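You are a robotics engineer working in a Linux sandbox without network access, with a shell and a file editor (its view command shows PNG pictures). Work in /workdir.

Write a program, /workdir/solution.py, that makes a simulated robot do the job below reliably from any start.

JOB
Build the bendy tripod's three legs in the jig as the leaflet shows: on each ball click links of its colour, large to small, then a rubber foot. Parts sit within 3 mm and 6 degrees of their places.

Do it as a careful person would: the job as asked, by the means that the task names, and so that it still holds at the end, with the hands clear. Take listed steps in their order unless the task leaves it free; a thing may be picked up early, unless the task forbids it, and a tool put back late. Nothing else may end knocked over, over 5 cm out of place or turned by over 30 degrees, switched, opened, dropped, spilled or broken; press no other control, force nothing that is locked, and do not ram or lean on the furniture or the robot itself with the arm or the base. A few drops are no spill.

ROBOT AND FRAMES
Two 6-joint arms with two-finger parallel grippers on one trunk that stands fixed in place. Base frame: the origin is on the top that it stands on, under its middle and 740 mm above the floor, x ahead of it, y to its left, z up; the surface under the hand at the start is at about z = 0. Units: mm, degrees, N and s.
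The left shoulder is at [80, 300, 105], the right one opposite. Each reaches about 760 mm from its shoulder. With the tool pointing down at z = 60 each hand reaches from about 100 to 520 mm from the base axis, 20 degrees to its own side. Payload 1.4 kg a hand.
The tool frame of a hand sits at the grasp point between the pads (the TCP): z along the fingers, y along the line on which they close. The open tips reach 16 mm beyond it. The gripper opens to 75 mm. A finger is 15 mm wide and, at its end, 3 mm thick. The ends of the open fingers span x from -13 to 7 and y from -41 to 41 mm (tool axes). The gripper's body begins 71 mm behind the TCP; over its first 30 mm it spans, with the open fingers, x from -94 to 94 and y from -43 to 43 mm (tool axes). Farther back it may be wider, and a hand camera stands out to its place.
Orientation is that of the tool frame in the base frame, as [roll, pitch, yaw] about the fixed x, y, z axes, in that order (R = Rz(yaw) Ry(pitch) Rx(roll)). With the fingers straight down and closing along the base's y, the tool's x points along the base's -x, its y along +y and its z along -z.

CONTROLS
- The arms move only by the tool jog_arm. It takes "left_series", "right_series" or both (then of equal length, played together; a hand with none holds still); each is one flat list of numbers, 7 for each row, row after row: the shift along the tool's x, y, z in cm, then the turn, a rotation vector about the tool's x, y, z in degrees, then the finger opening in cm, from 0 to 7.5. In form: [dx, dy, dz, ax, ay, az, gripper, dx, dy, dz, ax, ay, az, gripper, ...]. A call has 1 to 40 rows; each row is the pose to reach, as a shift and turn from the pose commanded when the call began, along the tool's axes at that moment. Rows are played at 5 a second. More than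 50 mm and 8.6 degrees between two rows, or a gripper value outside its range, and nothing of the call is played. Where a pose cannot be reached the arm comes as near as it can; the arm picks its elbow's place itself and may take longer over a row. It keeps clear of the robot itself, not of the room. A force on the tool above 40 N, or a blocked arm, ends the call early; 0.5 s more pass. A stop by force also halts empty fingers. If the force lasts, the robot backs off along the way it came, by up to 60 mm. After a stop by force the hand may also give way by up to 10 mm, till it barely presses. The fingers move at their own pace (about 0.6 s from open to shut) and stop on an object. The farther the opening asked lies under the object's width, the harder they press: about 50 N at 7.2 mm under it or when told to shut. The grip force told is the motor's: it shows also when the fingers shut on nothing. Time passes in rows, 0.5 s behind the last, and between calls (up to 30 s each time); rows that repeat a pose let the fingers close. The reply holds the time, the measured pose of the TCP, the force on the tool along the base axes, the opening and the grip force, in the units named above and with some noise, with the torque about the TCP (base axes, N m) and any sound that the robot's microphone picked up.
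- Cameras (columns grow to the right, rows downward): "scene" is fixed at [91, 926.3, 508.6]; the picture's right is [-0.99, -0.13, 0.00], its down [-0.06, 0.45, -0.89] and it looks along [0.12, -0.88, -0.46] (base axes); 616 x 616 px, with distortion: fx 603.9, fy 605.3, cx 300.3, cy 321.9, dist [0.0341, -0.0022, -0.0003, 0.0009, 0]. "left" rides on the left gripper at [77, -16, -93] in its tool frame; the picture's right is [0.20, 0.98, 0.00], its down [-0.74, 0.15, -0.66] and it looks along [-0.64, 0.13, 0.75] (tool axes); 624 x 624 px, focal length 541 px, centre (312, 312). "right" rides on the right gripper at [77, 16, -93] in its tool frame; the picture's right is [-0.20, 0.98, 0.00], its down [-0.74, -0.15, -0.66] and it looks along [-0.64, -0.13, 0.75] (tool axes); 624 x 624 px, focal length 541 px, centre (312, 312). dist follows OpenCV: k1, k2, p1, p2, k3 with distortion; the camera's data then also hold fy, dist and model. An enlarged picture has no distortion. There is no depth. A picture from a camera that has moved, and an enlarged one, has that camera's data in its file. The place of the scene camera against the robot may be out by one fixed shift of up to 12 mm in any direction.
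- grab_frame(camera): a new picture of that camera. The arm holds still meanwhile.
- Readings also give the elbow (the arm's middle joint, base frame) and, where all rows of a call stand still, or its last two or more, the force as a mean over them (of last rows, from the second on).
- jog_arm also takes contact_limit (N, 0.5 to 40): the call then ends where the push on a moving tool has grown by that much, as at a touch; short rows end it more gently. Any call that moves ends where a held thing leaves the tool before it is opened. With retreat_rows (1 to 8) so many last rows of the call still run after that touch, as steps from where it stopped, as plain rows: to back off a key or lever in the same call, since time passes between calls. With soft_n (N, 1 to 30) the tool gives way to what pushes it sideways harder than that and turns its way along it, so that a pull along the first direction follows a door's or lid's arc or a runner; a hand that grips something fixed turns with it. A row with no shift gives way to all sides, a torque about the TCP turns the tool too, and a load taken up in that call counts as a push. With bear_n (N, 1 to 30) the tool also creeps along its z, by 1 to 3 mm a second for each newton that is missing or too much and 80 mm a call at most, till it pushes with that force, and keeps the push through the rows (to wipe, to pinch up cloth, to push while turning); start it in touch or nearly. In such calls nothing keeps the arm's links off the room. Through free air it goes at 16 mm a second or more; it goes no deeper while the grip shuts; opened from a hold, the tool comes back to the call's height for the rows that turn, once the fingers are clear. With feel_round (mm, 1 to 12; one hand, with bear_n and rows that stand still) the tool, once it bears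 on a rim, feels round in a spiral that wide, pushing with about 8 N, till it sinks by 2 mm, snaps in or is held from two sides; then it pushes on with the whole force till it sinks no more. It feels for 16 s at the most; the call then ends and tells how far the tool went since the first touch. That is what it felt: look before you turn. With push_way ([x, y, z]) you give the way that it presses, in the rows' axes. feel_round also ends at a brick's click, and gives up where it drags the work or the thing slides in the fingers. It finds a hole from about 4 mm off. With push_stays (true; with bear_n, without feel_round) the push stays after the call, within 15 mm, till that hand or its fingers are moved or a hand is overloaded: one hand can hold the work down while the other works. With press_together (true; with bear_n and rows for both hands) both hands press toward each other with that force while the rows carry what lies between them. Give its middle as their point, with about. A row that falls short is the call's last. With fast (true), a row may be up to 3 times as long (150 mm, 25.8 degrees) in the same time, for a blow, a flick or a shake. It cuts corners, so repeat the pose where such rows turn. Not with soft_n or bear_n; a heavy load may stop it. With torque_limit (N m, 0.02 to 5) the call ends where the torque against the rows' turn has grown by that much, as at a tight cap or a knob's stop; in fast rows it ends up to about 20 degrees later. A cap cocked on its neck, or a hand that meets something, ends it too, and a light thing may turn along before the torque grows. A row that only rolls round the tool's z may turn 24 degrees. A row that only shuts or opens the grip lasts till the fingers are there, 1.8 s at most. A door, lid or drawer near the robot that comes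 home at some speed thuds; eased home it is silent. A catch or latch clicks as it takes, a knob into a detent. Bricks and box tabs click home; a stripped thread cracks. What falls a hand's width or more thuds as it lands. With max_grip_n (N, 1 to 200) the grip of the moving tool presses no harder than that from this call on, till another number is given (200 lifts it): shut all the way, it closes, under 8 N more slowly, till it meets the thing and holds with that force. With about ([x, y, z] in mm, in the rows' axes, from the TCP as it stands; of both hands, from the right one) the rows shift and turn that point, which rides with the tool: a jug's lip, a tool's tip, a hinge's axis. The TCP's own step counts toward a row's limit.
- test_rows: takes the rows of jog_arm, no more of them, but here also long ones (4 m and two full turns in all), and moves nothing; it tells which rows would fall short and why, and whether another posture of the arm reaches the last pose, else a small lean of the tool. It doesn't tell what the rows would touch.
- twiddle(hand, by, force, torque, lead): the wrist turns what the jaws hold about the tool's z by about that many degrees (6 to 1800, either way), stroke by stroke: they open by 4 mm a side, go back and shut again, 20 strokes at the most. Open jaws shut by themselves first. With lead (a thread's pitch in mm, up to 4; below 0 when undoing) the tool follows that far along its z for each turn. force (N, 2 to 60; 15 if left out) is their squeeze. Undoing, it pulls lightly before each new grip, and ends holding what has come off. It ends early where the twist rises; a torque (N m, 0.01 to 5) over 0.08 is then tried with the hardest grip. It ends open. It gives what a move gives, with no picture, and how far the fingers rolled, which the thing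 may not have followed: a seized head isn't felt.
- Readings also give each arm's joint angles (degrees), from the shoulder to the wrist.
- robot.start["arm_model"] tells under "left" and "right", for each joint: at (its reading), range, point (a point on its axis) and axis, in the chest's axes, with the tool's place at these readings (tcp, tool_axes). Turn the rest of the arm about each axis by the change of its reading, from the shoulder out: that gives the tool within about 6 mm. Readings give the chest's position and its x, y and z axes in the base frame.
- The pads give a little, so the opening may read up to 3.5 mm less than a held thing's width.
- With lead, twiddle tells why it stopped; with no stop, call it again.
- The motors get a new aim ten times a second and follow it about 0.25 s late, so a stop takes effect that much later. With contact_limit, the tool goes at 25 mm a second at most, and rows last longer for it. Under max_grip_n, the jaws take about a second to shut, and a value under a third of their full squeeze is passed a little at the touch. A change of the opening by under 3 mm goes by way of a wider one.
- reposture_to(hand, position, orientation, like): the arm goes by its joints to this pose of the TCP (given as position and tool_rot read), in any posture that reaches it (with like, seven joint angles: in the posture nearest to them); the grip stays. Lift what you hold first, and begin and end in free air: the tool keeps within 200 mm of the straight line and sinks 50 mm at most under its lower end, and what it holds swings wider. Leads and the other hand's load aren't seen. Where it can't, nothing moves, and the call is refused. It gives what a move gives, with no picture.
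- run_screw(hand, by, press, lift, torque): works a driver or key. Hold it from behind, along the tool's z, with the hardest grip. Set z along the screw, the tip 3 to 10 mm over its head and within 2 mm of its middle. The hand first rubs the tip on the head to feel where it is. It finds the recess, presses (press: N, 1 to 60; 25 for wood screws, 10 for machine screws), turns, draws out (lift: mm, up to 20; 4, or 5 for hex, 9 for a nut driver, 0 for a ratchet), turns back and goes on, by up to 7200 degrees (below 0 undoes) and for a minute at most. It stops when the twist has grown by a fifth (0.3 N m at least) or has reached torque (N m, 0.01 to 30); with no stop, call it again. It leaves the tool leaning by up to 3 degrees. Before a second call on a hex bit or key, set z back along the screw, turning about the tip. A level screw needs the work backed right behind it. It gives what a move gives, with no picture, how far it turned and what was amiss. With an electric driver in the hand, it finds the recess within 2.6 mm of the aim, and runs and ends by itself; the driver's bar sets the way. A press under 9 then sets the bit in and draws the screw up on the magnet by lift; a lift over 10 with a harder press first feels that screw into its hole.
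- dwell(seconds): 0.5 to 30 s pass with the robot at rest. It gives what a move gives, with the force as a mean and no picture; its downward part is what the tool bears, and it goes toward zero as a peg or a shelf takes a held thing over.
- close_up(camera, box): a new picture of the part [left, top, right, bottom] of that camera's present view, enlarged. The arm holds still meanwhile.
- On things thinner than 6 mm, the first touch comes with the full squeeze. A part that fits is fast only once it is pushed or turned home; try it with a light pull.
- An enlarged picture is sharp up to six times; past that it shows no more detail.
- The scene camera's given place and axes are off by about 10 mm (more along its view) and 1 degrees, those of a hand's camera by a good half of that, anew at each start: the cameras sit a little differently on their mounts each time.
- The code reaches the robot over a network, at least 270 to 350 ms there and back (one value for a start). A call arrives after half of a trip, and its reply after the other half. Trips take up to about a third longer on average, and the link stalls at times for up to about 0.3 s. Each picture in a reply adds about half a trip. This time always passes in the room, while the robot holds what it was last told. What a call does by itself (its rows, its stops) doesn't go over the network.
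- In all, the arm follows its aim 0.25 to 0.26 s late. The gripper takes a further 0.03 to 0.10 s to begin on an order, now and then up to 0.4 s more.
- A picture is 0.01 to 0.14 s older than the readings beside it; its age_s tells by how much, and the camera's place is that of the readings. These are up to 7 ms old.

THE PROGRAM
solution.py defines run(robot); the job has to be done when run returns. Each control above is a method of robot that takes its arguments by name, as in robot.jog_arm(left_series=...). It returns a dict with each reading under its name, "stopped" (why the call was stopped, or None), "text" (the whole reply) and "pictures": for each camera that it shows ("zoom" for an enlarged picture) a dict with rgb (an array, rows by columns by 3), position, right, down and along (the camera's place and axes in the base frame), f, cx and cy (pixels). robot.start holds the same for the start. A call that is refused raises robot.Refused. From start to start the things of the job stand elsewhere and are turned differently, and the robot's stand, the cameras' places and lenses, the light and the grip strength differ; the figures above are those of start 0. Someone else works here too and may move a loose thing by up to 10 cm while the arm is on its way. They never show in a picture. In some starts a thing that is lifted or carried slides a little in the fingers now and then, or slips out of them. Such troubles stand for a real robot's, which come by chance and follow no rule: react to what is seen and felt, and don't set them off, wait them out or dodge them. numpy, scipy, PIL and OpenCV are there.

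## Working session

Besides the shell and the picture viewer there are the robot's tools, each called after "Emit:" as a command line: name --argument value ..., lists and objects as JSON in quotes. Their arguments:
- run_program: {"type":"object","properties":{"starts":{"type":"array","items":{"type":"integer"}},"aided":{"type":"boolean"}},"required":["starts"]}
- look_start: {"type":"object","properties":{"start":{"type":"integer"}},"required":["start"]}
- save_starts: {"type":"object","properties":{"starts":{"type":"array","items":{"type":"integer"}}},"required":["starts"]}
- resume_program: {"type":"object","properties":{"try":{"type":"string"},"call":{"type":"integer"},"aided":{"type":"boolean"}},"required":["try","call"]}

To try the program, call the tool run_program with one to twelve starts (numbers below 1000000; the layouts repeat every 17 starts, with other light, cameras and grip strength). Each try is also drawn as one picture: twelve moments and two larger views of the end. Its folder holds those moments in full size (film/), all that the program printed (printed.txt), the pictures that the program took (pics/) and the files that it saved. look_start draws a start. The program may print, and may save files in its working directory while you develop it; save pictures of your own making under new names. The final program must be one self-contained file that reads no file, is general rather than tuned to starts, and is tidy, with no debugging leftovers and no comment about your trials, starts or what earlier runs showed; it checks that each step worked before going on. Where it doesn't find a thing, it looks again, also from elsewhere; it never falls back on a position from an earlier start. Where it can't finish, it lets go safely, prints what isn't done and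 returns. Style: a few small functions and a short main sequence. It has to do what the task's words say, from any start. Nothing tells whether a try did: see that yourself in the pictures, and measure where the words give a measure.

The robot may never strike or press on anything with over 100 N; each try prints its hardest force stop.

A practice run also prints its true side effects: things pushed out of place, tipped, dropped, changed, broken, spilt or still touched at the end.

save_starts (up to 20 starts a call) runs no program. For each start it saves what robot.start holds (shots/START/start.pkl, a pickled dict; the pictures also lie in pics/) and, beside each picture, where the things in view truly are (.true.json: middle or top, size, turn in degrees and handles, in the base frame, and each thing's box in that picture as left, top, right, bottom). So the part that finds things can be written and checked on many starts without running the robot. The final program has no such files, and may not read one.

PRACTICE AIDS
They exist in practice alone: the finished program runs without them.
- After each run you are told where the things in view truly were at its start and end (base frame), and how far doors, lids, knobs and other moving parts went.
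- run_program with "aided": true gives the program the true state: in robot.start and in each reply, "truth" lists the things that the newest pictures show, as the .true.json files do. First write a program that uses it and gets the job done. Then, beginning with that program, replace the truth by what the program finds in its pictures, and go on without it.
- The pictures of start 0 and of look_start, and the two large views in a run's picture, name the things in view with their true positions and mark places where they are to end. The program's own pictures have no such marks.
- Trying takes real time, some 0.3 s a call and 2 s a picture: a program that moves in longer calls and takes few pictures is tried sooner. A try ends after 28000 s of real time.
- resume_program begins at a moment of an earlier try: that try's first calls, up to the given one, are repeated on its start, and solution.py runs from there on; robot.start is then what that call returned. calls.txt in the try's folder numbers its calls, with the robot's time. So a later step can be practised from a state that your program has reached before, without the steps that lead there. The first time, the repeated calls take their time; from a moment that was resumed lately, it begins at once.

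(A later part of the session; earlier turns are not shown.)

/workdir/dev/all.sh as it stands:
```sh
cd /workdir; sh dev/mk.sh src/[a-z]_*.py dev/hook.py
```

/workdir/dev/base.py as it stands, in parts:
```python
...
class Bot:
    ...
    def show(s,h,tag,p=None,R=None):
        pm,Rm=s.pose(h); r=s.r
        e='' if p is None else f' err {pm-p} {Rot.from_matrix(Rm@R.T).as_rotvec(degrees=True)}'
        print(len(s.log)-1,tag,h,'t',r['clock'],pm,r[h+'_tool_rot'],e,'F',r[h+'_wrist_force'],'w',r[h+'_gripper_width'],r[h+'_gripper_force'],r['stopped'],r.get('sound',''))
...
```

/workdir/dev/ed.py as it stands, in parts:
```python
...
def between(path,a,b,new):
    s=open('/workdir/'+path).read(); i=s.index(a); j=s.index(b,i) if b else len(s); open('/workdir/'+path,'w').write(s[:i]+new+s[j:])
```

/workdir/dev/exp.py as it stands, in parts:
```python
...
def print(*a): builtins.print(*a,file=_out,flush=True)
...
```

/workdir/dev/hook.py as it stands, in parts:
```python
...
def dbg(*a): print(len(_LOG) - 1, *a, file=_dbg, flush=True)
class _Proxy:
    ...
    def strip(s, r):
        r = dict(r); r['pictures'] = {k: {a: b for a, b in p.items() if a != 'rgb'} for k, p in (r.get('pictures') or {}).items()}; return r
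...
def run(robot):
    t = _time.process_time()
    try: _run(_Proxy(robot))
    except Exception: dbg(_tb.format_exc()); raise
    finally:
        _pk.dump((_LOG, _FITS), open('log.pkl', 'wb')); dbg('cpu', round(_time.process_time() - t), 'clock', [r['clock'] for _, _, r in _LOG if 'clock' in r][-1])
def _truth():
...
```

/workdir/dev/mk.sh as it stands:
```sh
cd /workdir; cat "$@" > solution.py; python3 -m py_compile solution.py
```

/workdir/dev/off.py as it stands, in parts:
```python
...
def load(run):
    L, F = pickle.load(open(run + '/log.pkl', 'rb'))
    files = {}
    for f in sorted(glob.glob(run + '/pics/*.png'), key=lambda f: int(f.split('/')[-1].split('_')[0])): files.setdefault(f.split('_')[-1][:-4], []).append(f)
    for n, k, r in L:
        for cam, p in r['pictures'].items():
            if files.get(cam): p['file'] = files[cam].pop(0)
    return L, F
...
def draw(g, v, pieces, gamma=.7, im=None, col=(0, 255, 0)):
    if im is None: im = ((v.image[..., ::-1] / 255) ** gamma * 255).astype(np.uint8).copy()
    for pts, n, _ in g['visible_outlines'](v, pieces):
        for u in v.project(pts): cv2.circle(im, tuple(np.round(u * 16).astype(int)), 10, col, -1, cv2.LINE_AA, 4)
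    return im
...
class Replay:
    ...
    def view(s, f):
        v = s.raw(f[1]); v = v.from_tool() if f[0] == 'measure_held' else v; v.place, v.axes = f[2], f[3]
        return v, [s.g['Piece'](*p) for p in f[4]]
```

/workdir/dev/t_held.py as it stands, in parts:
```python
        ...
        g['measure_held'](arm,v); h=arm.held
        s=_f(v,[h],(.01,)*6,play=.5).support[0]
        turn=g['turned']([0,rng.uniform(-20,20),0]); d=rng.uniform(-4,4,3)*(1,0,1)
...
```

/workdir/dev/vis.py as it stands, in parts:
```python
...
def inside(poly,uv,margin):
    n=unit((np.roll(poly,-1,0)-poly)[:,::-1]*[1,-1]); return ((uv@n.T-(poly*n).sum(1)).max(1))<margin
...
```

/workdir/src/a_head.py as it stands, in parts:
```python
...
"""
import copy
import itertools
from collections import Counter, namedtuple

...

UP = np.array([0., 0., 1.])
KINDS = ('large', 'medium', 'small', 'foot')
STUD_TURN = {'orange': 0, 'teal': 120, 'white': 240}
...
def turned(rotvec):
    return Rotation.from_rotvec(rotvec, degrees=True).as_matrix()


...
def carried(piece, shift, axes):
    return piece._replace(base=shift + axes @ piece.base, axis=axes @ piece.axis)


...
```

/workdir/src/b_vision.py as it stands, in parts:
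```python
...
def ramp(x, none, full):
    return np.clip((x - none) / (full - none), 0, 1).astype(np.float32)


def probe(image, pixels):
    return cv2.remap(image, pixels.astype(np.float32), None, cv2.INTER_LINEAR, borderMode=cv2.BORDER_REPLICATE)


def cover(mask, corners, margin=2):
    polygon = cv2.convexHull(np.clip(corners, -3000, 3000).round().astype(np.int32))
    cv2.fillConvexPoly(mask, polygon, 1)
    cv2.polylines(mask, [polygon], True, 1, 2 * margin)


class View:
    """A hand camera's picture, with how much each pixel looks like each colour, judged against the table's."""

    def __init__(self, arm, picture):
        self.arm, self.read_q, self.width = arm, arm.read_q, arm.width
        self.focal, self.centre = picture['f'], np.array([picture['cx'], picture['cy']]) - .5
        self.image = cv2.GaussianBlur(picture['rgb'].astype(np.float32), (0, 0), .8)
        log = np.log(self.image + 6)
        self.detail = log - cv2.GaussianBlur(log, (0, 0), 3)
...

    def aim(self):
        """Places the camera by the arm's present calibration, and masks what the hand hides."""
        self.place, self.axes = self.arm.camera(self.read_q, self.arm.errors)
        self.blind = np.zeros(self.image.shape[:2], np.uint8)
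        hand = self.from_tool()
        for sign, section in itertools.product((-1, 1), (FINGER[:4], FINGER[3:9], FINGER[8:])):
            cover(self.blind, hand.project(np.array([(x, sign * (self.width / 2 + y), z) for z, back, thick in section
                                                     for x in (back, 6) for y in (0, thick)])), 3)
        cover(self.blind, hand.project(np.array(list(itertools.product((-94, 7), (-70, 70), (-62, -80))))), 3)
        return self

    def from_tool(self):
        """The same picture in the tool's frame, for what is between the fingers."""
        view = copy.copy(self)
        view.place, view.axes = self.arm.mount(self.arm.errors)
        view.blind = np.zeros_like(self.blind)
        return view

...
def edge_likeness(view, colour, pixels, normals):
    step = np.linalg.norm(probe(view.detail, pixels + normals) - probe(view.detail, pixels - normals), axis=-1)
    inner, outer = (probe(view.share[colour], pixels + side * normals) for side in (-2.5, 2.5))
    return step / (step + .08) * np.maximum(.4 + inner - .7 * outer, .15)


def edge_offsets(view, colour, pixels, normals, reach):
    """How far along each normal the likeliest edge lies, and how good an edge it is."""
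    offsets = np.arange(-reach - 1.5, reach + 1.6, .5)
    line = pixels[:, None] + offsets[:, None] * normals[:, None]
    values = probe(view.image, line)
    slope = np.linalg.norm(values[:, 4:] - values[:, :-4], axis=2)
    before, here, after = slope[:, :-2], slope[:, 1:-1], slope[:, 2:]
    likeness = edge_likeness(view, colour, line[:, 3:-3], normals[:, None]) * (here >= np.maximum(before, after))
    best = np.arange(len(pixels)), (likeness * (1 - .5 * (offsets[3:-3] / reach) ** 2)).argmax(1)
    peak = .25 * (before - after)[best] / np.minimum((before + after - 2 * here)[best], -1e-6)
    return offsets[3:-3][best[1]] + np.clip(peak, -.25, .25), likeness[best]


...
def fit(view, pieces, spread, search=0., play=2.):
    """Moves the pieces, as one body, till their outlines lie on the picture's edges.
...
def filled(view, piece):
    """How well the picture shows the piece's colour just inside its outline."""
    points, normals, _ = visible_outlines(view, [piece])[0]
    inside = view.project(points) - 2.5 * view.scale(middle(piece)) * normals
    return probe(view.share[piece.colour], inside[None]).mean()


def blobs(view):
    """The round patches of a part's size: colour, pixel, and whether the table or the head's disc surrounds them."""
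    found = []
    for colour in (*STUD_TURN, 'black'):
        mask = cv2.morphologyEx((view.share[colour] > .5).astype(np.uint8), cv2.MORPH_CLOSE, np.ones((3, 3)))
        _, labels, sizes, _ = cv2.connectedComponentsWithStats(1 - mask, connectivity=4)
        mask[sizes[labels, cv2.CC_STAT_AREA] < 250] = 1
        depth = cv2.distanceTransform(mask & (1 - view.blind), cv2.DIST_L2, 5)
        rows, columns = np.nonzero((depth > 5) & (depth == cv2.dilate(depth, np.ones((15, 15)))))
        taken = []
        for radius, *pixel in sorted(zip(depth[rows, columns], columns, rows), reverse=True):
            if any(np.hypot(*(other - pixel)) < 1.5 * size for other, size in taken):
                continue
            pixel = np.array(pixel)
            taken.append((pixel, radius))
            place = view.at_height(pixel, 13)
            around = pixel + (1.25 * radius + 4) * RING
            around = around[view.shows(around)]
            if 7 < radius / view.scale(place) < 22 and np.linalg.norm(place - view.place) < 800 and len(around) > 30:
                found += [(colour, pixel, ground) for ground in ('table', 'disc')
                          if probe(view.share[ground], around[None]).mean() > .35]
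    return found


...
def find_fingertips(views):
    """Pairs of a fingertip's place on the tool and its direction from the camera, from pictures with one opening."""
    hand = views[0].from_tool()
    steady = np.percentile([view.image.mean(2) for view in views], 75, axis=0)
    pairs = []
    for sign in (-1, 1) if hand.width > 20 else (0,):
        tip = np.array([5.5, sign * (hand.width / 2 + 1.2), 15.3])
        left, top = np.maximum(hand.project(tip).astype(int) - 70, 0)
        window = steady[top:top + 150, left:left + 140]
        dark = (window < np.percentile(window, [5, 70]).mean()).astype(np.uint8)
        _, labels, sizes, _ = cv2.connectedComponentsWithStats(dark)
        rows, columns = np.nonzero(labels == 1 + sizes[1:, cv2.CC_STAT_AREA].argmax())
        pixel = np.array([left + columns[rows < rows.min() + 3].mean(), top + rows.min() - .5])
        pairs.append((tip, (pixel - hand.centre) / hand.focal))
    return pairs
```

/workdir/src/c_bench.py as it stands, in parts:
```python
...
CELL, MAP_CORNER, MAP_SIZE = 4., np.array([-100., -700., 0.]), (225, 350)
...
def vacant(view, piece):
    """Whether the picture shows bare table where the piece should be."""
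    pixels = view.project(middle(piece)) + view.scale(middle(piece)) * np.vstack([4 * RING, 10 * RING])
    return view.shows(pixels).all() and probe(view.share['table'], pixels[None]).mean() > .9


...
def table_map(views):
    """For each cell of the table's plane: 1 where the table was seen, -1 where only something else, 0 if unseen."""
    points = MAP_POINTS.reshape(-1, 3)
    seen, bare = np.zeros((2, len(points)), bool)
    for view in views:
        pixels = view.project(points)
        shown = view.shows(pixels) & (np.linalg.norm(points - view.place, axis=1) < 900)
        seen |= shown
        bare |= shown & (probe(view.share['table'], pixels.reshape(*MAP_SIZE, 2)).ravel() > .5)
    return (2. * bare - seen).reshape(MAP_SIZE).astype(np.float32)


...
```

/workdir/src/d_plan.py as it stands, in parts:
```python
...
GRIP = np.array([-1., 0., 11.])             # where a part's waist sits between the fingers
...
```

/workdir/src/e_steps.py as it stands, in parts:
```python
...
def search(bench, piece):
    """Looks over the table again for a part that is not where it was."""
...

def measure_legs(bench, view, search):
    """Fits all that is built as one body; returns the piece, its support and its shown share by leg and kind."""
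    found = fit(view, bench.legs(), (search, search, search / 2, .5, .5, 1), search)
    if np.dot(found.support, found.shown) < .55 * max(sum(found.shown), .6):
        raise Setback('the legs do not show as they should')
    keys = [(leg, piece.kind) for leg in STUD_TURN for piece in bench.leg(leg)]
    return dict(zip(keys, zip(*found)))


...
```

```bash
cd /workdir && rm -rf runs/020_start{22,23,25,26,30,31,33,38} && python3 - <<'EOF'
import sys; sys.path.insert(0,'dev'); from ed import *
sub('src/a_head.py','import copy\nimport itertools','import copy\nimport functools\nimport itertools',
 "UP = np.array([0., 0., 1.])\n","cv2.setNumThreads(1)\n\nUP = np.array([0., 0., 1.])\n")
between('src/b_vision.py','class View:','    def aim(self):','''class Photo:
    """A hand camera's pixels. Their layers are large, so only those of the latest photos are kept."""

    def __init__(self, arm, rgb):
        self.arm, self.rgb = arm, rgb

    @functools.lru_cache(maxsize=2)
    def layers(self):
        """The smoothed picture, its fine detail, and how much each pixel has of each colour, judged by the table's."""
        image = cv2.GaussianBlur(self.rgb.astype(np.float32), (0, 0), .8)
        log = np.log(image + 6)
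        red, green, blue = cv2.split(log)
        tone = np.dstack([red - green, blue - green, green])
        if self.arm.table_tone is None:
            greenish = tone[(abs(tone[..., 0] + .12) < .18) & (green > 4.2)]
            self.arm.table_tone = np.median(greenish[abs(greenish[:, 0] - np.percentile(greenish[:, 0], 30)) < .03], 0)
        tone = tone - self.arm.table_tone
        some = tone[::4, ::4]
        near = (abs(some) < (.06, .1, 1)).all(2)
        red, blue, light = cv2.split(tone - np.median(some[near], 0) if near.mean() > .05 else tone)
        table = ramp(abs(red), .08, .05) * ramp(abs(blue), .13, .08) * ramp(light, -1.2, -.9)
        orange, teal = ramp(red, .5, .75), ramp(red, -.15, -.4)
        bright = np.maximum(ramp(light, -.5, -.3), ramp(blue, .12, .08) * ramp(light, -1.2, -.9))
        return {'image': image, 'detail': log - cv2.GaussianBlur(log, (0, 0), 3),
                'table': table, 'orange': orange, 'teal': teal, 'grey': 1 - table - orange - teal,
                'white': ramp(red, .05, .1) * ramp(red, .4, .28) * ramp(blue, -.25, -.12) * bright,
                'black': ramp(light, -1.1, -1.5) * ramp(abs(red - .1), .45, .3),
                'disc': ramp(light, -.2, -.4) * ramp(abs(red - .15), .3, .2) * (1 - table)}


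class View:
    """A photo, with the place from which it was taken and a mask of what it cannot show."""

    def __init__(self, arm, picture):
        self.arm, self.read_q, self.width, self.photo = arm, arm.read_q, arm.width, Photo(arm, picture['rgb'])
        self.focal, self.centre = picture['f'], np.array([picture['cx'], picture['cy']]) - .5
        self.aim()

    def layer(self, which):
        return self.photo.layers()[which]

    def probe(self, which, pixels):
        """A layer's values at a row or a table of pixels."""
        values = cv2.remap(self.layer(which), pixels.astype(np.float32).reshape(len(pixels), -1, 2), None,
                           cv2.INTER_LINEAR, borderMode=cv2.BORDER_REPLICATE)
        return values if pixels.ndim == 3 else values[:, 0]

''')
between('src/b_vision.py','def probe(image, pixels):','def cover(','')
sub('src/b_vision.py',"np.zeros(self.image.shape[:2], np.uint8)","np.zeros(self.photo.rgb.shape[:2], np.uint8)",
 "probe(view.detail, pixels + normals) - probe(view.detail, pixels - normals)","view.probe('detail', pixels + normals) - view.probe('detail', pixels - normals)",
 "probe(view.share[colour], pixels + side * normals)","view.probe(colour, pixels + side * normals)",
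 "probe(view.image, line)","view.probe('image', line)",
 "probe(view.share[piece.colour], inside[None]).mean()","view.probe(piece.colour, inside).mean()",
 "(view.share[colour] > .5)","(view.layer(colour) > .5)",
 "probe(view.share[ground], around[None]).mean()","view.probe(ground, around).mean()",
 "[view.image.mean(2) for view in views]","[cv2.GaussianBlur(view.photo.rgb.mean(2, np.float32), (0, 0), .8) for view in views]")
sub('src/c_bench.py',"probe(view.share['table'], pixels[None]).mean()","view.probe('table', pixels).mean()",
 "probe(view.share['table'], pixels.reshape(*MAP_SIZE, 2))","view.probe('table', pixels.reshape(*MAP_SIZE, 2))")
sub('dev/off.py',"v.image[..., ::-1]","v.layer('image')[..., ::-1]")
sub('dev/hook.py',"dbg('cpu', round(_time.process_time() - t),","dbg('mem', __import__('resource').getrusage(0).ru_maxrss // 1024, 'cpu', round(_time.process_time() - t),")
EOF
grep -n "probe(\|\.share\|\.image" src/*.py | grep -v "view.probe" ; cat dev/t_stock.py
cat > /tmp/p1.py <<'EOF'
def measure_held(arm, view):
    hand, colour = view.from_tool(), arm.held.colour
    before = arm.held._replace(colour=colour.replace('white', 'grey'))
    (held,), (support,), _ = fit(hand, [before], (2, 1, 2, 1, .4, 1), search=3, play=1.5)
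    if support < .85:
        turns = [turned([0, lean, 0]) for lean in (0, -10, 10, -22, 22, -35, 35)]
        slid = max([fit(hand, [carried(before, GRIP - turn @ GRIP, turn)], (5, 1, 5, 1, 4, 1), search=8)
                    for turn in turns], key=lambda found: found.support[0])
        if slid.support[0] > support + .1:
            held = slid.pieces[0]
    arm.held = held._replace(colour=colour)
EOF
sed -i "s/s=_f(v,\[h\],/s=_f(v,[h._replace(colour=h.colour.replace('white','grey'))],/" dev/t_held.py
export OMP_NUM_THREADS=1; (PATCH=/tmp/p1.py python3 dev/t_held.py runs/019_start0 runs/019_start15 runs/019_start7 runs/019_start2 | tail -7 ) & (/usr/bin/time -v python3 dev/t_stock.py runs/020_start27 2>&1 | grep -v "^\s" ; PATCH=/tmp/p1.py python3 dev/t_held.py runs/020_start{20,27,28,29} | tail -7); wait
```

```text
src/b_vision.py:58:    def probe(self, which, pixels):
import sys; sys.path.insert(0,'/workdir/dev'); from off import *
g=src('a_head','b_vision','c_bench')
for run in sys.argv[1:]:
    L,_=load(run); n=[i for i,x in enumerate(L) if x[0]=='grab_frame'][25]+1; T=truth(L,n); t0=time.time(); arms,V=views(g,L,n)
    b=g['Bench'](types.SimpleNamespace(start=L[0][2])); b.arms=arms; b.take_stock(V); out=[]
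    for m in b.marks:
        p=m.piece; c=[np.array(t['centre'][:2]) for t in T if t['name']==g['name'](p)]
        out.append(f"{p.kind[0]}{p.colour[0]}{len(m.sightings)}:{min(np.linalg.norm(p.base[:2]-x) for x in c) if c else -1:.0f}")
    h=[t for t in T if 'head' in t['name']]; l=[t for t in T if 'leaf' in t['name']]
    print(run,round(time.time()-t0),'s',len(b.marks),' '.join(out))
    if h and l: print('   head',b.head[0][:2]-h[0]['centre'][:2],round(b.head[1]-h[0]['yaw']-90,1),[len(m.sightings) for m in b.studs],'leaf',(b.leaflet[0]-np.array(l[0]['centre'])+96.5*g['heading'](l[0]['yaw']+90))[:2],b.leaflet[1]-l[0]['yaw']-90)
bash: line 185: /usr/bin/time: No such file or directory
('foot', False) 40 mean [-0.07  0.01  0.94  0.27 -0.2   2.21] sd [0.1  0.9  0.04 0.27 9.92 1.79] minsup 0.78
('large', False) 24 mean [-0.35  0.46  0.93  0.22  0.34  0.43] sd [0.19 0.66 0.02 0.12 2.38 0.52] minsup 0.9
('large', True) 12 mean [-0.16  0.19  0.95  0.46  3.29  0.99] sd [0.27 0.29 0.02 0.33 5.21 1.61] minsup 0.92
('medium', False) 24 mean [-0.63  0.07  0.91  0.36 -0.2   0.56] sd [0.24 0.57 0.02 0.31 2.52 0.78] minsup 0.85
('medium', True) 12 mean [-0.68 -0.01  0.96  0.62  0.59  0.42] sd [0.41 0.78 0.02 0.57 2.68 0.45] minsup 0.93
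('small', False) 24 mean [ 0.19 -0.07  0.92  0.3  -1.42  0.97] sd [0.18 0.56 0.03 0.24 4.75 1.74] minsup 0.85
('small', True) 12 mean [ 0.36 -0.16  0.95  0.95  3.67  1.43] sd [0.25 0.33 0.03 0.62 6.31 1.6 ] minsup 0.88
('foot', False) 38 mean [-0.04 -0.03  0.94  0.3   2.03  1.91] sd [0.09 0.7  0.02 0.21 9.94 1.61] minsup 0.9
('large', False) 24 mean [-0.47 -0.28  0.93  0.24 -0.25  0.96] sd [0.3  0.76 0.02 0.12 2.42 1.55] minsup 0.88
('large', True) 16 mean [-0.28 -0.09  0.94  0.67  1.01  0.54] sd [0.13 0.48 0.02 0.53 2.9  0.61] minsup 0.91
('medium', False) 24 mean [-0.62  0.06  0.94  0.22 -0.28  0.27] sd [0.26 0.48 0.03 0.13 1.65 0.22] minsup 0.85
('medium', True) 12 mean [-0.51  0.05  0.95  0.39 -0.03  0.53] sd [0.24 0.8  0.02 0.15 4.   0.55] minsup 0.93
('small', False) 26 mean [0.17 0.25 0.92 0.3  2.06 1.55] sd [0.18 0.61 0.04 0.31 8.12 1.68] minsup 0.81
('small', True) 12 mean [0.3  0.18 0.95 0.43 2.55 0.7 ] sd [0.31 0.4  0.01 0.35 4.33 0.74] minsup 0.92
```

```bash
cd /workdir && python3 - <<'EOF'
import sys; sys.path.insert(0,'dev'); from ed import *
between('src/e_steps.py','def measure_held(','def measure_legs(','''def measure_held(arm, view):
    """Brings the pose of the held part up to date; it is taken to have turned only if that fits clearly better."""
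    hand, colour = view.from_tool(), arm.held.colour
    shaded = arm.held._replace(colour=colour.replace('white', 'grey'))
    (held,), (support,), _ = fit(hand, [shaded], (2, 1, 2, 1, .4, 1), search=3, play=1.5)
    if support < .85:
        turns = [turned([0, lean, 0]) for lean in (0, -10, 10, -22, 22, -35, 35)]
        slid = max([fit(hand, [carried(shaded, GRIP - turn @ GRIP, turn)], (5, 1, 5, 1, 4, 1), search=8)
                    for turn in turns], key=lambda found: found.support[0])
        if slid.support[0] > support + .1:
            held = slid.pieces[0]
    arm.held = held._replace(colour=colour)


''')
open('dev/t_stock.py','a').write("print('mem',__import__('resource').getrusage(0).ru_maxrss//1024)\n")
EOF
export OMP_NUM_THREADS=1; python3 dev/t_stock.py runs/020_start27 runs/020_start20 & python3 dev/t_stock.py runs/019_start0 runs/020_start29; wait; sh dev/all.sh
```

```text
runs/020_start27 35 s 12 so9:5 fb9:6 mt9:5 st9:6 fb9:7 sw9:5 fb8:6 lt7:6 lo7:6 mo7:4 lw7:5 mw4:3
   head [-4.3 -0.4] -0.1 [3, 6, 10] leaf [-5.5 -1. ] 2.0
runs/020_start20 34 s 12 mo11:3 st10:4 lt9:3 fb8:5 sw9:4 lw9:5 so7:4 mw8:2 lo7:6 fb4:5 fb3:5 mt2:6
   head [-2.2  1.9] 0.9 [3, 8, 8] leaf [2.1 8.4] -1.0
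mem 261
runs/019_start0 37 s 12 fb12:7 so8:7 mo8:5 sw9:7 mw9:4 mt7:6 fb7:6 lt7:6 st7:5 fb5:3 lw5:9 lo4:4
   head [-3.6 -0.8] -0.3 [3, 6, 8] leaf [-8.6 -0.1] -1.0
runs/020_start29 37 s 12 mo9:4 mw10:4 fb8:3 so8:3 mt8:4 sw9:6 lt8:5 fb7:5 fb7:3 st7:4 lw7:5 lo6:3
   head [-3.  -0.9] 0.1 [4, 8, 9] leaf [-0.6  0.4] 0.0
mem 261
```

Emit:
run_program --starts '[22,23,25,26,30,31,33,38]' --aided true

```text
start 22: the program ran to its end; ended at 666 s after 424 calls; force stops 0; side effects: none; picture: runs/021_start22/film.png
truly, at the start (base frame, mm): large orange link middle [145.0, 217.0, 27.0], turned -102.0 degrees; medium orange link middle [280.0, 168.0, 25.0], turned 34.0 degrees; small orange link middle [355.0, -188.0, 22.0], turned -88.0 degrees; rubber foot middle [205.0, -436.0, 15.0], turned 170.0 degrees; large teal link middle [380.0, -50.0, 27.0], turned -105.0 degrees; medium teal link middle [151.0, -83.0, 25.0], turned -97.0 degrees; small teal link middle [419.0, -172.0, 22.0], turned -76.0 degrees; rubber foot middle [120.0, 32.0, 15.0], turned -131.0 degrees; large white link middle [211.0, 353.0, 27.0], turned 35.0 degrees; medium white link middle [248.0, -330.0, 25.0], turned -165.0 degrees; small white link middle [332.0, -391.0, 22.0], turned 92.0 degrees; rubber foot middle [428.0, 270.0, 15.0], turned 104.0 degrees; bendy tripod head middle [279.0, -20.0, 46.0], turned -90.0 degrees; leaflet middle [591.0, -27.0, 133.0], turned -85.0 degrees
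truly, at the end (base frame, mm): large orange link middle [311.0, -20.0, 95.0], turned -171.0 degrees; medium orange link middle [311.0, -20.0, 135.0], turned 13.0 degrees; small orange link middle [311.0, -20.0, 170.0], turned -61.0 degrees; rubber foot middle [264.0, -47.0, 197.0], turned -77.0 degrees; large teal link middle [264.0, 6.0, 95.0], turned -151.0 degrees; medium teal link middle [264.0, 6.0, 135.0], turned -74.0 degrees; small teal link middle [264.0, 6.0, 170.0], turned -41.0 degrees; rubber foot middle [264.0, 6.0, 197.0], turned -107.0 degrees; large white link middle [264.0, -47.0, 95.0], turned -138.0 degrees; medium white link middle [264.0, -47.0, 135.0], turned -76.0 degrees; small white link middle [264.0, -47.0, 170.0], turned 160.0 degrees; rubber foot middle [311.0, -20.0, 197.0], turned 56.0 degrees; bendy tripod head middle [280.0, -20.0, 46.0], turned -90.0 degrees
Setback: the left arm fell short.
{'orange': 4, 'teal': 4, 'white': 4}

start 23: the program ran to its end; ended at 669 s after 427 calls; force stops 0; side effects: none; picture: runs/021_start23/film.png
truly, at the start (base frame, mm): large orange link middle [324.0, 281.0, 27.0], turned -57.0 degrees; medium orange link middle [436.0, 46.0, 25.0], turned -86.0 degrees; small orange link middle [221.0, -59.0, 22.0], turned -54.0 degrees; rubber foot middle [467.0, -275.0, 15.0], turned 35.0 degrees; large teal link middle [305.0, -331.0, 27.0], turned -134.0 degrees; medium teal link middle [340.0, -66.0, 25.0], turned 95.0 degrees; small teal link middle [395.0, 102.0, 22.0], turned 122.0 degrees; rubber foot middle [327.0, 165.0, 15.0], turned 55.0 degrees; large white link middle [118.0, -11.0, 27.0], turned 54.0 degrees; medium white link middle [228.0, -143.0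, 25.0], turned 110.0 degrees; small white link middle [196.0, 128.0, 22.0], turned 43.0 degrees; rubber foot middle [157.0, 197.0, 15.0], turned 2.0 degrees; leaflet middle [571.0, 105.0, 133.0], turned -92.0 degrees; bendy tripod head middle [279.0, 30.0, 46.0], turned -90.0 degrees
truly, at the end (base frame, mm): large orange link middle [310.0, 30.0, 95.0], turned -99.0 degrees; medium orange link middle [310.0, 30.0, 135.0], turned -99.0 degrees; small orange link middle [310.0, 30.0, 170.0], turned -57.0 degrees; rubber foot middle [310.0, 30.0, 197.0], turned 85.0 degrees; large teal link middle [264.0, 56.0, 95.0], turned -20.0 degrees; medium teal link middle [264.0, 56.0, 135.0], turned 79.0 degrees; small teal link middle [264.0, 56.0, 170.0], turned 96.0 degrees; rubber foot middle [264.0, 3.0, 197.0], turned 27.0 degrees; large white link middle [264.0, 3.0, 95.0], turned 9.0 degrees; medium white link middle [264.0, 3.0, 135.0], turned 122.0 degrees; small white link middle [264.0, 3.0, 170.0], turned 30.0 degrees; rubber foot middle [264.0, 56.0, 197.0], turned -33.0 degrees; bendy tripod head middle [279.0, 29.0, 46.0], turned -90.0 degrees
Setback: a part has been moved.
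{'orange': 4, 'teal': 4, 'white': 4}

start 25: the program ran to its end; ended at 656 s after 434 calls; force stops 0; side effects: none; picture: runs/021_start25/film.png
truly, at the start (base frame, mm): large orange link middle [320.0, 159.0, 27.0], turned -6.0 degrees; medium orange link middle [312.0, -171.0, 25.0], turned -37.0 degrees; small orange link middle [373.0, 296.0, 22.0], turned -34.0 degrees; rubber foot middle [303.0, -245.0, 15.0], turned -143.0 degrees; large teal link middle [208.0, -286.0, 27.0], turned -89.0 degrees; medium teal link middle [377.0, 86.0, 25.0], turned -103.0 degrees; small teal link middle [372.0, -263.0, 22.0], turned -142.0 degrees; rubber foot middle [514.0, 267.0, 15.0], turned -85.0 degrees; large white link middle [292.0, 229.0, 27.0], turned 25.0 degrees; medium white link middle [190.0, 45.0, 25.0], turned 74.0 degrees; small white link middle [407.0, -75.0, 22.0], turned -158.0 degrees; bendy tripod head middle [279.0, -20.0, 46.0], turned -90.0 degrees; leaflet middle [564.0, -1.0, 133.0], turned -83.0 degrees
truly, at the end (base frame, mm): large orange link middle [310.0, -20.0, 95.0], turned -18.0 degrees; medium orange link middle [310.0, -20.0, 135.0], turned -16.0 degrees; small orange link middle [310.0, -20.0, 170.0], turned -85.0 degrees; rubber foot middle [264.0, 7.0, 197.0], turned -92.0 degrees; large teal link middle [264.0, 7.0, 95.0], turned -70.0 degrees; medium teal link middle [264.0, 7.0, 135.0], turned -124.0 degrees; small teal link middle [264.0, 7.0, 170.0], turned -93.0 degrees; rubber foot middle [310.0, -20.0, 197.0], turned -140.0 degrees; large white link middle [264.0, -47.0, 95.0], turned 10.0 degrees; medium white link middle [264.0, -47.0, 135.0], turned 42.0 degrees; small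 white link middle [264.0, -47.0, 170.0], turned -133.0 degrees; rubber foot middle [264.0, -47.0, 197.0], turned 129.0 degrees; bendy tripod head middle [279.0, -20.0, 46.0], turned -90.0 degrees
{'orange': 4, 'teal': 4, 'white': 4}

start 26: the program ran to its end; ended at 626 s after 413 calls; force stops 0; side effects: none; picture: runs/021_start26/film.png
truly, at the start (base frame, mm): large orange link middle [317.0, 393.0, 27.0], turned 60.0 degrees; medium orange link middle [311.0, 315.0, 25.0], turned 47.0 degrees; small orange link middle [348.0, 127.0, 22.0], turned -164.0 degrees; rubber foot middle [375.0, -80.0, 15.0], turned 107.0 degrees; medium teal link middle [144.0, 158.0, 25.0], turned 95.0 degrees; small teal link middle [151.0, 79.0, 22.0], turned -178.0 degrees; rubber foot middle [193.0, 403.0, 15.0], turned -133.0 degrees; large white link middle [415.0, 479.0, 27.0], turned -25.0 degrees; medium white link middle [232.0, -100.0, 25.0], turned -76.0 degrees; small white link middle [239.0, 258.0, 22.0], turned -7.0 degrees; rubber foot middle [214.0, 350.0, 15.0], turned -21.0 degrees; leaflet middle [538.0, 171.0, 133.0], turned -92.0 degrees; bendy tripod head middle [229.0, 130.0, 46.0], turned -90.0 degrees
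truly, at the end (base frame, mm): large orange link middle [260.0, 129.0, 95.0], turned 2.0 degrees; medium orange link middle [260.0, 129.0, 135.0], turned 6.0 degrees; small orange link middle [260.0, 129.0, 170.0], turned -162.0 degrees; rubber foot middle [260.0, 129.0, 197.0], turned 104.0 degrees; large teal link middle [214.0, 156.0, 95.0], turned 38.0 degrees; medium teal link middle [214.0, 156.0, 135.0], turned 49.0 degrees; small teal link middle [214.0, 156.0, 170.0], turned 155.0 degrees; rubber foot middle [214.0, 156.0, 197.0], turned 127.0 degrees; large white link middle [214.0, 103.0, 95.0], turned -48.0 degrees; medium white link middle [214.0, 103.0, 135.0], turned -72.0 degrees; small white link middle [214.0, 103.0, 170.0], turned -68.0 degrees; rubber foot middle [214.0, 103.0, 197.0], turned -111.0 degrees; bendy tripod head middle [229.0, 129.0, 46.0], turned -90.0 degrees; leaflet middle [538.0, 171.0, 133.0], turned -92.0 degrees; dive filter middle [272.0, -795.0, 35.0], turned -90.0 degrees; anti-fog insert middle [310.0, -795.0, 26.0], turned -90.0 degrees
Setback: a part has been moved.
{'orange': 4, 'teal': 4, 'white': 4}

start 30: the program ran to its end; ended at 645 s after 407 calls; force stops 0; side effects: none; picture: runs/021_start30/film.png
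truly, at the start (base frame, mm): large orange link middle [317.0, 260.0, 27.0], turned -108.0 degrees; medium orange link middle [113.0, -126.0, 25.0], turned -146.0 degrees; small orange link middle [198.0, 400.0, 22.0], turned -1.0 degrees; rubber foot middle [289.0, -172.0, 15.0], turned -47.0 degrees; large teal link middle [133.0, 43.0, 27.0], turned -50.0 degrees; medium teal link middle [176.0, 106.0, 25.0], turned 67.0 degrees; small teal link middle [173.0, -90.0, 22.0], turned -69.0 degrees; rubber foot middle [329.0, 315.0, 15.0], turned 171.0 degrees; medium white link middle [300.0, -290.0, 25.0], turned -24.0 degrees; small white link middle [424.0, -30.0, 22.0], turned 136.0 degrees; rubber foot middle [229.0, 509.0, 15.0], turned 18.0 degrees; bendy tripod head middle [279.0, 80.0, 46.0], turned -90.0 degrees; leaflet middle [588.0, 83.0, 133.0], turned -86.0 degrees
truly, at the end (base frame, mm): large orange link middle [310.0, 80.0, 95.0], turned -143.0 degrees; medium orange link middle [310.0, 80.0, 135.0], turned -96.0 degrees; small orange link middle [310.0, 80.0, 170.0], turned -104.0 degrees; rubber foot middle [310.0, 80.0, 197.0], turned -23.0 degrees; large teal link middle [264.0, 106.0, 95.0], turned -33.0 degrees; medium teal link middle [264.0, 106.0, 135.0], turned 90.0 degrees; small teal link middle [264.0, 106.0, 170.0], turned -47.0 degrees; rubber foot middle [264.0, 53.0, 197.0], turned 116.0 degrees; large white link middle [264.0, 53.0, 95.0], turned 94.0 degrees; medium white link middle [264.0, 53.0, 135.0], turned 30.0 degrees; small white link middle [264.0, 53.0, 170.0], turned 98.0 degrees; rubber foot middle [264.0, 106.0, 197.0], turned -79.0 degrees; bendy tripod head middle [279.0, 80.0, 46.0], turned -90.0 degrees
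{'orange': 4, 'teal': 4, 'white': 4}

start 31: the program ran to its end; ended at 648 s after 433 calls; force stops 0; side effects: none; picture: runs/021_start31/film.png
truly, at the start (base frame, mm): large orange link middle [224.0, 318.0, 27.0], turned -105.0 degrees; medium orange link middle [185.0, 216.0, 25.0], turned 92.0 degrees; small orange link middle [292.0, 532.0, 22.0], turned 0.0 degrees; rubber foot middle [133.0, 42.0, 15.0], turned 149.0 degrees; large teal link middle [340.0, 3.0, 27.0], turned -124.0 degrees; medium teal link middle [294.0, 367.0, 25.0], turned 103.0 degrees; small teal link middle [424.0, 54.0, 22.0], turned -103.0 degrees; rubber foot middle [365.0, 285.0, 15.0], turned -93.0 degrees; large white link middle [307.0, 484.0, 27.0], turned 174.0 degrees; medium white link middle [411.0, 211.0, 25.0], turned -30.0 degrees; small white link middle [197.0, -54.0, 22.0], turned -49.0 degrees; rubber foot middle [148.0, 104.0, 15.0], turned 29.0 degrees; leaflet middle [588.0, 197.0, 133.0], turned -94.0 degrees; bendy tripod head middle [279.0, 130.0, 46.0], turned -90.0 degrees
truly, at the end (base frame, mm): large orange link middle [311.0, 130.0, 95.0], turned -163.0 degrees; medium orange link middle [311.0, 130.0, 135.0], turned 62.0 degrees; rubber foot middle [311.0, 130.0, 197.0], turned -174.0 degrees; large teal link middle [264.0, 157.0, 95.0], turned -165.0 degrees; medium teal link middle [264.0, 157.0, 135.0], turned 27.0 degrees; small teal link middle [264.0, 157.0, 170.0], turned -177.0 degrees; rubber foot middle [264.0, 157.0, 197.0], turned -122.0 degrees; large white link middle [264.0, 103.0, 95.0], turned 149.0 degrees; medium white link middle [264.0, 103.0, 135.0], turned -72.0 degrees; small white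 link middle [264.0, 103.0, 170.0], turned -25.0 degrees; rubber foot middle [264.0, 103.0, 197.0], turned 15.0 degrees; bendy tripod head middle [280.0, 130.0, 46.0], turned -90.0 degrees
Setback: a part has been moved.
{'orange': 4, 'teal': 4, 'white': 4}

start 33: the program ran to its end; ended at 691 s after 432 calls; force stops 0; side effects: none; picture: runs/021_start33/film.png
truly, at the start (base frame, mm): large orange link middle [195.0, 411.0, 27.0], turned -149.0 degrees; medium orange link middle [200.0, -108.0, 25.0], turned -8.0 degrees; small orange link middle [235.0, 240.0, 22.0], turned 169.0 degrees; rubber foot middle [367.0, -112.0, 15.0], turned -123.0 degrees; medium teal link middle [524.0, 333.0, 25.0], turned 75.0 degrees; small teal link middle [442.0, -203.0, 22.0], turned 163.0 degrees; large white link middle [420.0, 128.0, 27.0], turned -113.0 degrees; medium white link middle [189.0, 19.0, 25.0], turned 172.0 degrees; small white link middle [391.0, 257.0, 22.0], turned 162.0 degrees; rubber foot middle [489.0, 246.0, 15.0], turned -175.0 degrees; bendy tripod head middle [279.0, 80.0, 46.0], turned -90.0 degrees; leaflet middle [583.0, -7.0, 133.0], turned -87.0 degrees
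truly, at the end (base frame, mm): large orange link middle [310.0, 79.0, 95.0], turned 101.0 degrees; medium orange link middle [310.0, 79.0, 135.0], turned 22.0 degrees; small orange link middle [310.0, 79.0, 170.0], turned 125.0 degrees; rubber foot middle [264.0, 53.0, 197.0], turned -120.0 degrees; medium teal link middle [264.0, 106.0, 135.0], turned 14.0 degrees; small teal link middle [264.0, 106.0, 170.0], turned -147.0 degrees; rubber foot middle [310.0, 79.0, 197.0], turned -166.0 degrees; large white link middle [264.0, 53.0, 95.0], turned -118.0 degrees; medium white link middle [264.0, 53.0, 135.0], turned -173.0 degrees; small white link middle [264.0, 53.0, 170.0], turned 120.0 degrees; rubber foot middle [264.0, 106.0, 197.0], turned 164.0 degrees; bendy tripod head middle [279.0, 80.0, 46.0], turned -90.0 degrees
{'orange': 4, 'teal': 4, 'white': 4}

start 38: the program ran to its end; ended at 697 s after 447 calls; force stops 0; side effects: none; picture: runs/021_start38/film.png
truly, at the start (base frame, mm): large orange link middle [117.0, 157.0, 27.0], turned -179.0 degrees; medium orange link middle [283.0, -313.0, 25.0], turned -69.0 degrees; small orange link middle [415.0, 186.0, 22.0], turned -169.0 degrees; rubber foot middle [213.0, -83.0, 15.0], turned -81.0 degrees; large teal link middle [412.0, -197.0, 27.0], turned 10.0 degrees; small teal link middle [451.0, 23.0, 22.0], turned 46.0 degrees; large white link middle [366.0, 36.0, 27.0], turned 30.0 degrees; medium white link middle [420.0, -44.0, 25.0], turned -108.0 degrees; small white link middle [229.0, -273.0, 22.0], turned 67.0 degrees; rubber foot middle [134.0, 287.0, 15.0], turned -69.0 degrees; leaflet middle [591.0, 178.0, 133.0], turned -88.0 degrees; bendy tripod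 head middle [279.0, 80.0, 46.0], turned -90.0 degrees
truly, at the end (base frame, mm): large orange link middle [311.0, 80.0, 95.0], turned 177.0 degrees; medium orange link middle [311.0, 80.0, 135.0], turned -2.0 degrees; small orange link middle [311.0, 80.0, 170.0], turned 168.0 degrees; rubber foot middle [311.0, 80.0, 197.0], turned -54.0 degrees; large teal link middle [264.0, 107.0, 95.0], turned 22.0 degrees; medium teal link middle [264.0, 107.0, 135.0], turned -42.0 degrees; small teal link middle [264.0, 107.0, 170.0], turned 53.0 degrees; rubber foot middle [264.0, 53.0, 197.0], turned -55.0 degrees; large white link middle [264.0, 53.0, 95.0], turned -78.0 degrees; medium white link middle [264.0, 53.0, 135.0], turned -83.0 degrees; small white link middle [264.0, 53.0, 170.0], turned 148.0 degrees; rubber foot middle [264.0, 107.0, 197.0], turned 150.0 degrees; bendy tripod head middle [280.0, 80.0, 46.0], turned -90.0 degrees
{'orange': 4, 'teal': 4, 'white': 4}
```

```bash
cd /workdir; tail -qn1 runs/021_*/dbg.txt; grep -B7 -A8 "SETBACK" runs/021_start22/dbg.txt | cut -c1-260; cat > dev/stats.py <<'EOF'
import sys,re,numpy as np
P=[];H=[]
for f in sys.argv[1:]:
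    first=None
    for l in open(f+'/dbg.txt'):
        if 'PICK' in l: first=None; what=' '.join(l.split()[:4])
        m=re.search(r'held \[(.*?)\] tilt (\S+) side (\S+) (\S+)/',l)
        if m:
            v=np.array([*map(float,m[1].split()),float(m[2])]); first=v if first is None else first; d=v-first
            if np.linalg.norm(d[:3])>1.3 or abs(d[3])>2 or float(m[4])<.8: print(f[5:],l.split()[0],what,'held change',d.round(1),m[4],l[-28:].strip())
        m=re.search(r'press (True|False) end \[(.*?)\] z \[(.*?)\] fz \[(.*?)\]',l)
        if m:
            fz=np.array(m[4].split(),float); e=np.array(m[2].split(),float); P.append((m[1]=='True',len(fz),fz.max()-fz[0],*e))
            if fz.max()-fz[0]>11 or (m[1]=='False' and len(fz)>9): print(f[5:],what,l.strip()[:200])
        if 'SETBACK' in l or "pop" in l or 'thud' in l or 'Traceback' in l: print(f[5:],l.strip()[:150])
P=np.array(P); s=P[P[:,0]>0]; np.set_printoptions(precision=1,suppress=True)
print(len(P),len(s),'snap force pct',np.percentile(s[:,2],[50,90,100]),'end mean',s[:,3:].mean(0),'sd',s[:,3:].std(0),'z range',s[:,5].min(),s[:,5].max())
EOF
python3 dev/stats.py runs/021_*
```

```text
424 mem 247 cpu 130 clock 665.5
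427 mem 247 cpu 131 clock 668.9
434 mem 245 cpu 125 clock 655.8
413 mem 252 cpu 125 clock 626.1
407 mem 253 cpu 119 clock 645.2
433 mem 251 cpu 125 clock 648.2
432 mem 253 cpu 124 clock 690.4
447 mem 243 cpu 126 clock 696.5
60 survey (array([276. , -21.4,   0. ]), np.float64(0.30683669055409973)) (array([492., -36.,   0.]), np.float64(6.0)) 12 [ 0.2 -0.3 -0.2  2.7  0.7  0.4  0.4  0.3  0.5  0.3  4.3 -0.7 -0.3 -0.6 -0.2  0.1  0.  -0.1  1. ] [-0.2 -0.5 -0.6 -1.8  1.7  1.9  0.4  0.3 
60 PICK large orange link [141.8 214.4   0. ] left 12 clock 100.4
62   measure True [143.7 214.1  -0.3] 0.98/1.00 [-1.3 -2.9]
64   measure True [144.  214.9  -0.9] 0.95/1.00 [-1.  -2.1]
72   SETBACK in pick the left arm fell short 
72 PICK large orange link [142.7 214.5   0. ] right 45 clock 145.6
76   measure True [143.8 215.6   0.8] 0.88/1.00 [-1.2 -1.4]
78   measure True [141.6 216.8   0.3] 0.92/1.00 [-3.4 -0.2]
88   held [ 5.4 -0.9 18.9] tilt 44.8 side -0.0 0.95/1.00 w 31.8 world [170.1 180.   57.2] [-0.1 -0.5] ([170.0, 180.0, 85.0], 1)
88 CLICK orange
91   held [ 6.4 -0.4 18. ] tilt 44.6 side -0.1 0.93/1.00 w 31.8 world [304.2 -19.7 101.5] [-0.2 -0.3] ([304.0, -18.0, 130.0], 1)
91   legs 0.96/0.88 0.98/0.66 1.00/0.26 [309.3 -20.2  -0.5] [ 0.9 -0. ] []
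91   below 0.98/0.88 off [-6.7  0.4 34. ] [-0.3  1.3  0.4]
021_start22 72   SETBACK in pick the left arm fell short
021_start22 91 72 PICK large orange held change [ 1.   0.5 -0.9 -0.2] 0.93 ([304.0, -18.0, 130.0], 1)
021_start22 94 72 PICK large orange held change [ 1.   0.5 -0.8 -0.2] 0.94 ([310.0, -19.0, 122.0], 1)
021_start23 127   SETBACK in pick a part has been moved
021_start23 256 244 PICK small orange held change [0. 0. 0. 0.] 0.78 ] ([205.0, -84.0, 89.0], 0)
021_start26 215 202 PICK medium teal held change [0. 0. 0. 0.] 0.74 ] ([114.0, 162.0, 90.0], 1)
021_start26 327   SETBACK in pick a part has been moved
021_start31 93   SETBACK in pick a part has been moved
021_start31 255 243 PICK small orange held change [0. 0. 0. 0.] 0.72 ] ([269.0, 511.0, 87.0], 0)
97 96 snap force pct [3. 5. 8.] end mean [-0.1  0.2 -0.4] sd [0.6 0.5 0.6] z range -1.7 1.4
```

```bash
cd /workdir && python3 - <<'EOF'
import sys; sys.path.insert(0,'dev'); from off import *
L,F=load('runs/021_start22')
for i in range(61,73):
    n,k,r=L[i]
    if n=='jog_arm': print(i,np.array(k['left_series']).reshape(-1,7)[-1]*[10,10,10,1,1,1,10],r['left_position'],r['left_joint angles'],[l for l in r['text'].splitlines() if 'reach' in l or 'short' in l])
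EOF
sed -n 1,200p dev/t_probe6.py; cat dev/e7.py
```

```text
61 [ 228.5 -106.6   42.7   20.8   13.1   50.2   50. ] [118.1, 211.7, 92.0] [52.1, -43.1, 0.0, 138.1, 72.4, 95.4, 33.3] []
63 [-3.5  3.3 46.7 -0.3 -0.7  0.4 50. ] [132.8, 209.1, 47.4] [48.7, -41.3, 0.0, 147.8, 60.1, 95.6, 29.2] []
65 [ 1.1  0.8 21.3  0.1  0.2 -0.4 50. ] [134.6, 205.7, 32.3] [47.5, -39.8, 0.0, 150.8, 55.5, 94.2, 28.7] ["left hand out of reach, approached as far as the arm can: row 2 (row 2: the arm would meet the robot's body; short by 4.0 mm and 0.0 degrees)"]
66 [-0.3  2.6  4.8 -0.6 -0.3  0.3 50. ] [134.6, 205.7, 32.3] [47.5, -39.8, 0.0, 150.8, 55.5, 94.3, 28.8] ["left hand out of reach, approached as far as the arm can: row 1 (row 1: the arm would meet the robot's body; short by 5.0 mm and 1.0 degrees)"]
67 [-0.3  2.3  4.2 -0.6 -0.3  0.2 50. ] [134.6, 205.7, 32.3] [47.5, -39.8, 0.0, 150.8, 55.5, 94.3, 28.8] ["left hand out of reach, approached as far as the arm can: row 1 (row 1: the arm would meet the robot's body; short by 5.0 mm and 1.0 degrees)"]
68 [-0.2  2.   3.6 -0.5 -0.2  0.2 50. ] [134.6, 205.7, 32.2] [47.5, -39.8, 0.0, 150.8, 55.5, 94.3, 28.8] ["left hand out of reach, approached as far as the arm can: row 1 (row 1: the arm would meet the robot's body; short by 3.0 mm and 0.0 degrees)"]
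69 [-0.3  2.   3.5 -0.5 -0.2  0.2 50. ] [134.6, 205.8, 32.2] [47.5, -39.8, 0.0, 150.8, 55.5, 94.3, 28.8] ["left hand out of reach, approached as far as the arm can: row 1 (row 1: the arm would meet the robot's body; short by 4.0 mm and 1.0 degrees)"]
70 [-0.3  1.9  3.5 -0.5 -0.2  0.2 50. ] [134.6, 205.8, 32.2] [47.5, -39.8, 0.0, 150.8, 55.5, 94.3, 28.8] ["left hand out of reach, approached as far as the arm can: row 1 (row 1: the arm would meet the robot's body; short by 4.0 mm and 1.0 degrees)"]
71 [ -3.   -0.8 -67.1  -0.7  -0.2   0.3  50. ] [122.9, 214.2, 94.0] [51.4, -42.8, 0.0, 137.5, 72.6, 96.4, 31.7] []
import sys; sys.path.insert(0,'/workdir/dev'); from t_plan import *
from scipy.optimize import least_squares
D=pickle.load(open('/tmp/D.pkl','rb')); foot=np.array([60,300,0.]); b=world(1); a=b.arms[0]
def prep(kind):
    P=np.array([d[0] for d in D[kind]]); A=np.array([d[1] for d in D[kind]]); q=g['inverse'](foot,P,A); return P,A,q,g['forward'](foot,q)[2]
def seg(x,a,b):
    d=b-a; t=np.clip(((x-a)*d).sum(-1)/(d*d).sum(-1),0,1); return np.linalg.norm(x-a-t[...,None]*d,axis=-1)
S=g['hand_spheres'](a,46,None); S=S[~((S[:,3]>0)&(S[:,3]<18)&(S[:,2]<-100))|True]
P,A,q,J=prep('own'); H=P[:,None]+S[:,:3]@A.transpose(0,2,1); sh,el=J[0][:,None],J[1][:,None]
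d=np.stack([seg(H,foot,foot+60*UP),np.linalg.norm(H-sh,axis=2),seg(H,sh,el)],-1)-S[:,3,None]
cam=(S[:,2]<-100)&(S[:,0]>-20); mot=S[:,3]==31; grp=[~cam&~mot,cam,mot]
f=lambda x:np.stack([(d[:,m]-x[:3]-e).min((1,2)) for m,e in zip(grp,(0,x[3],x[4]))],1)
r=least_squares(lambda x:f(x).min(1),[45,55,45,0,0],loss='soft_l1',f_scale=2); o=f(r.x)
print(r.x,np.percentile(o.min(1),[0,1,5,50,95,99,100]),np.bincount(o.argmin(1)))
P,A,q,J=prep('post'); H=P[:,None]+S[:,:3]@A.transpose(0,2,1); Lk=g['link_spheres'](q,J); H=np.hstack([H,Lk]); R=np.r_[S[:,3],[42]*Lk.shape[1]]
rho=np.hypot(H[...,0],H[...,1])
def f(x): return np.stack([g['beyond'](rho-x[0],H[...,2]-x[1])-R-10,seg(H,np.array([x[2],0,80]),np.array([x[3],x[4],400]))-x[5]-R],-1)
r=least_squares(lambda x:f(x).min((1,2)),[45,70,0,-100,0,30],loss='soft_l1',f_scale=2); o=f(r.x)
print(r.x,np.percentile(o.min((1,2)),[0,1,5,50,95,99,100]),np.bincount(o.min(1).argmin(1)))
m=o.min((1,2))
for i in np.argsort(-abs(m))[:10]: print(m[i].round(),P[i],np.round(D['post'][i][2:]),q[i])


def run(robot):
    import pickle
    L, R = Arm(robot, 'left'), Arm(robot, 'right'); out = []
    rng = np.random.default_rng(int(abs(robot.start['left_position'][0]) * 10))
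    for arm in (L, R):
        arm.set_errors(np.zeros(19))
        arm.slide_to(arm.foot + 180 * heading(arm.q[0]) + 225 * UP, leaning(arm.q[0], 22), pace=1)
        arm.swing_to(np.array((35, -28, 102, 80, 0, 0.)) * (arm.sign, 1, 1, 1, 1, 1))
    L.slide_to(L.foot + 280 * heading(-10) + 130 * UP, leaning(-10, 15))
    def test(arm, poses):
        tcp0, now = arm.read_pose; rows = []
        for p, axes in poses: rows += [float(v) for v in (*((p - tcp0) @ now / 10), *rotvec_of(now.T @ axes), opening / 10)]
        try: return robot.test_rows(**{arm.side + '_series': rows})['text']
        except robot.Refused as e: return 'REF ' + str(e)
    while len(out) < 300:
        opening = 46.
        z = rng.choice([21, 21, 40, 60, 90, 130]); tilt = rng.uniform(-38, 42); sw = rng.uniform(-95, 95)
        if len(out) % 3:
            az = 0.; kind = 'own'; axes = leaning(sw, tilt); end = L.foot + 30 * heading(az) + z * UP; way = heading(az)
            starts = [end + d * way for d in (260, 230, 200, 170, 140)]
        else:
            kind = 'post'; a = rng.uniform(-30, 100); end = 20 * heading(a) + z * UP; way = heading(a); axes = leaning(-85 + sw, tilt)
            starts = [end + d * way for d in (200, 170, 140)]
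        ok = [p for p in starts if L.reaches(inverse(L.foot, p, axes))]
        if not ok: continue
        out.append((kind, tilt, sw, z, ok[0], end, axes, test(L, [(ok[0] * (1, 1, 0) + max(z, 60) * UP, axes), (ok[0], axes), (end, axes)])))
    pickle.dump(out, open('probe.pkl', 'wb'))
```

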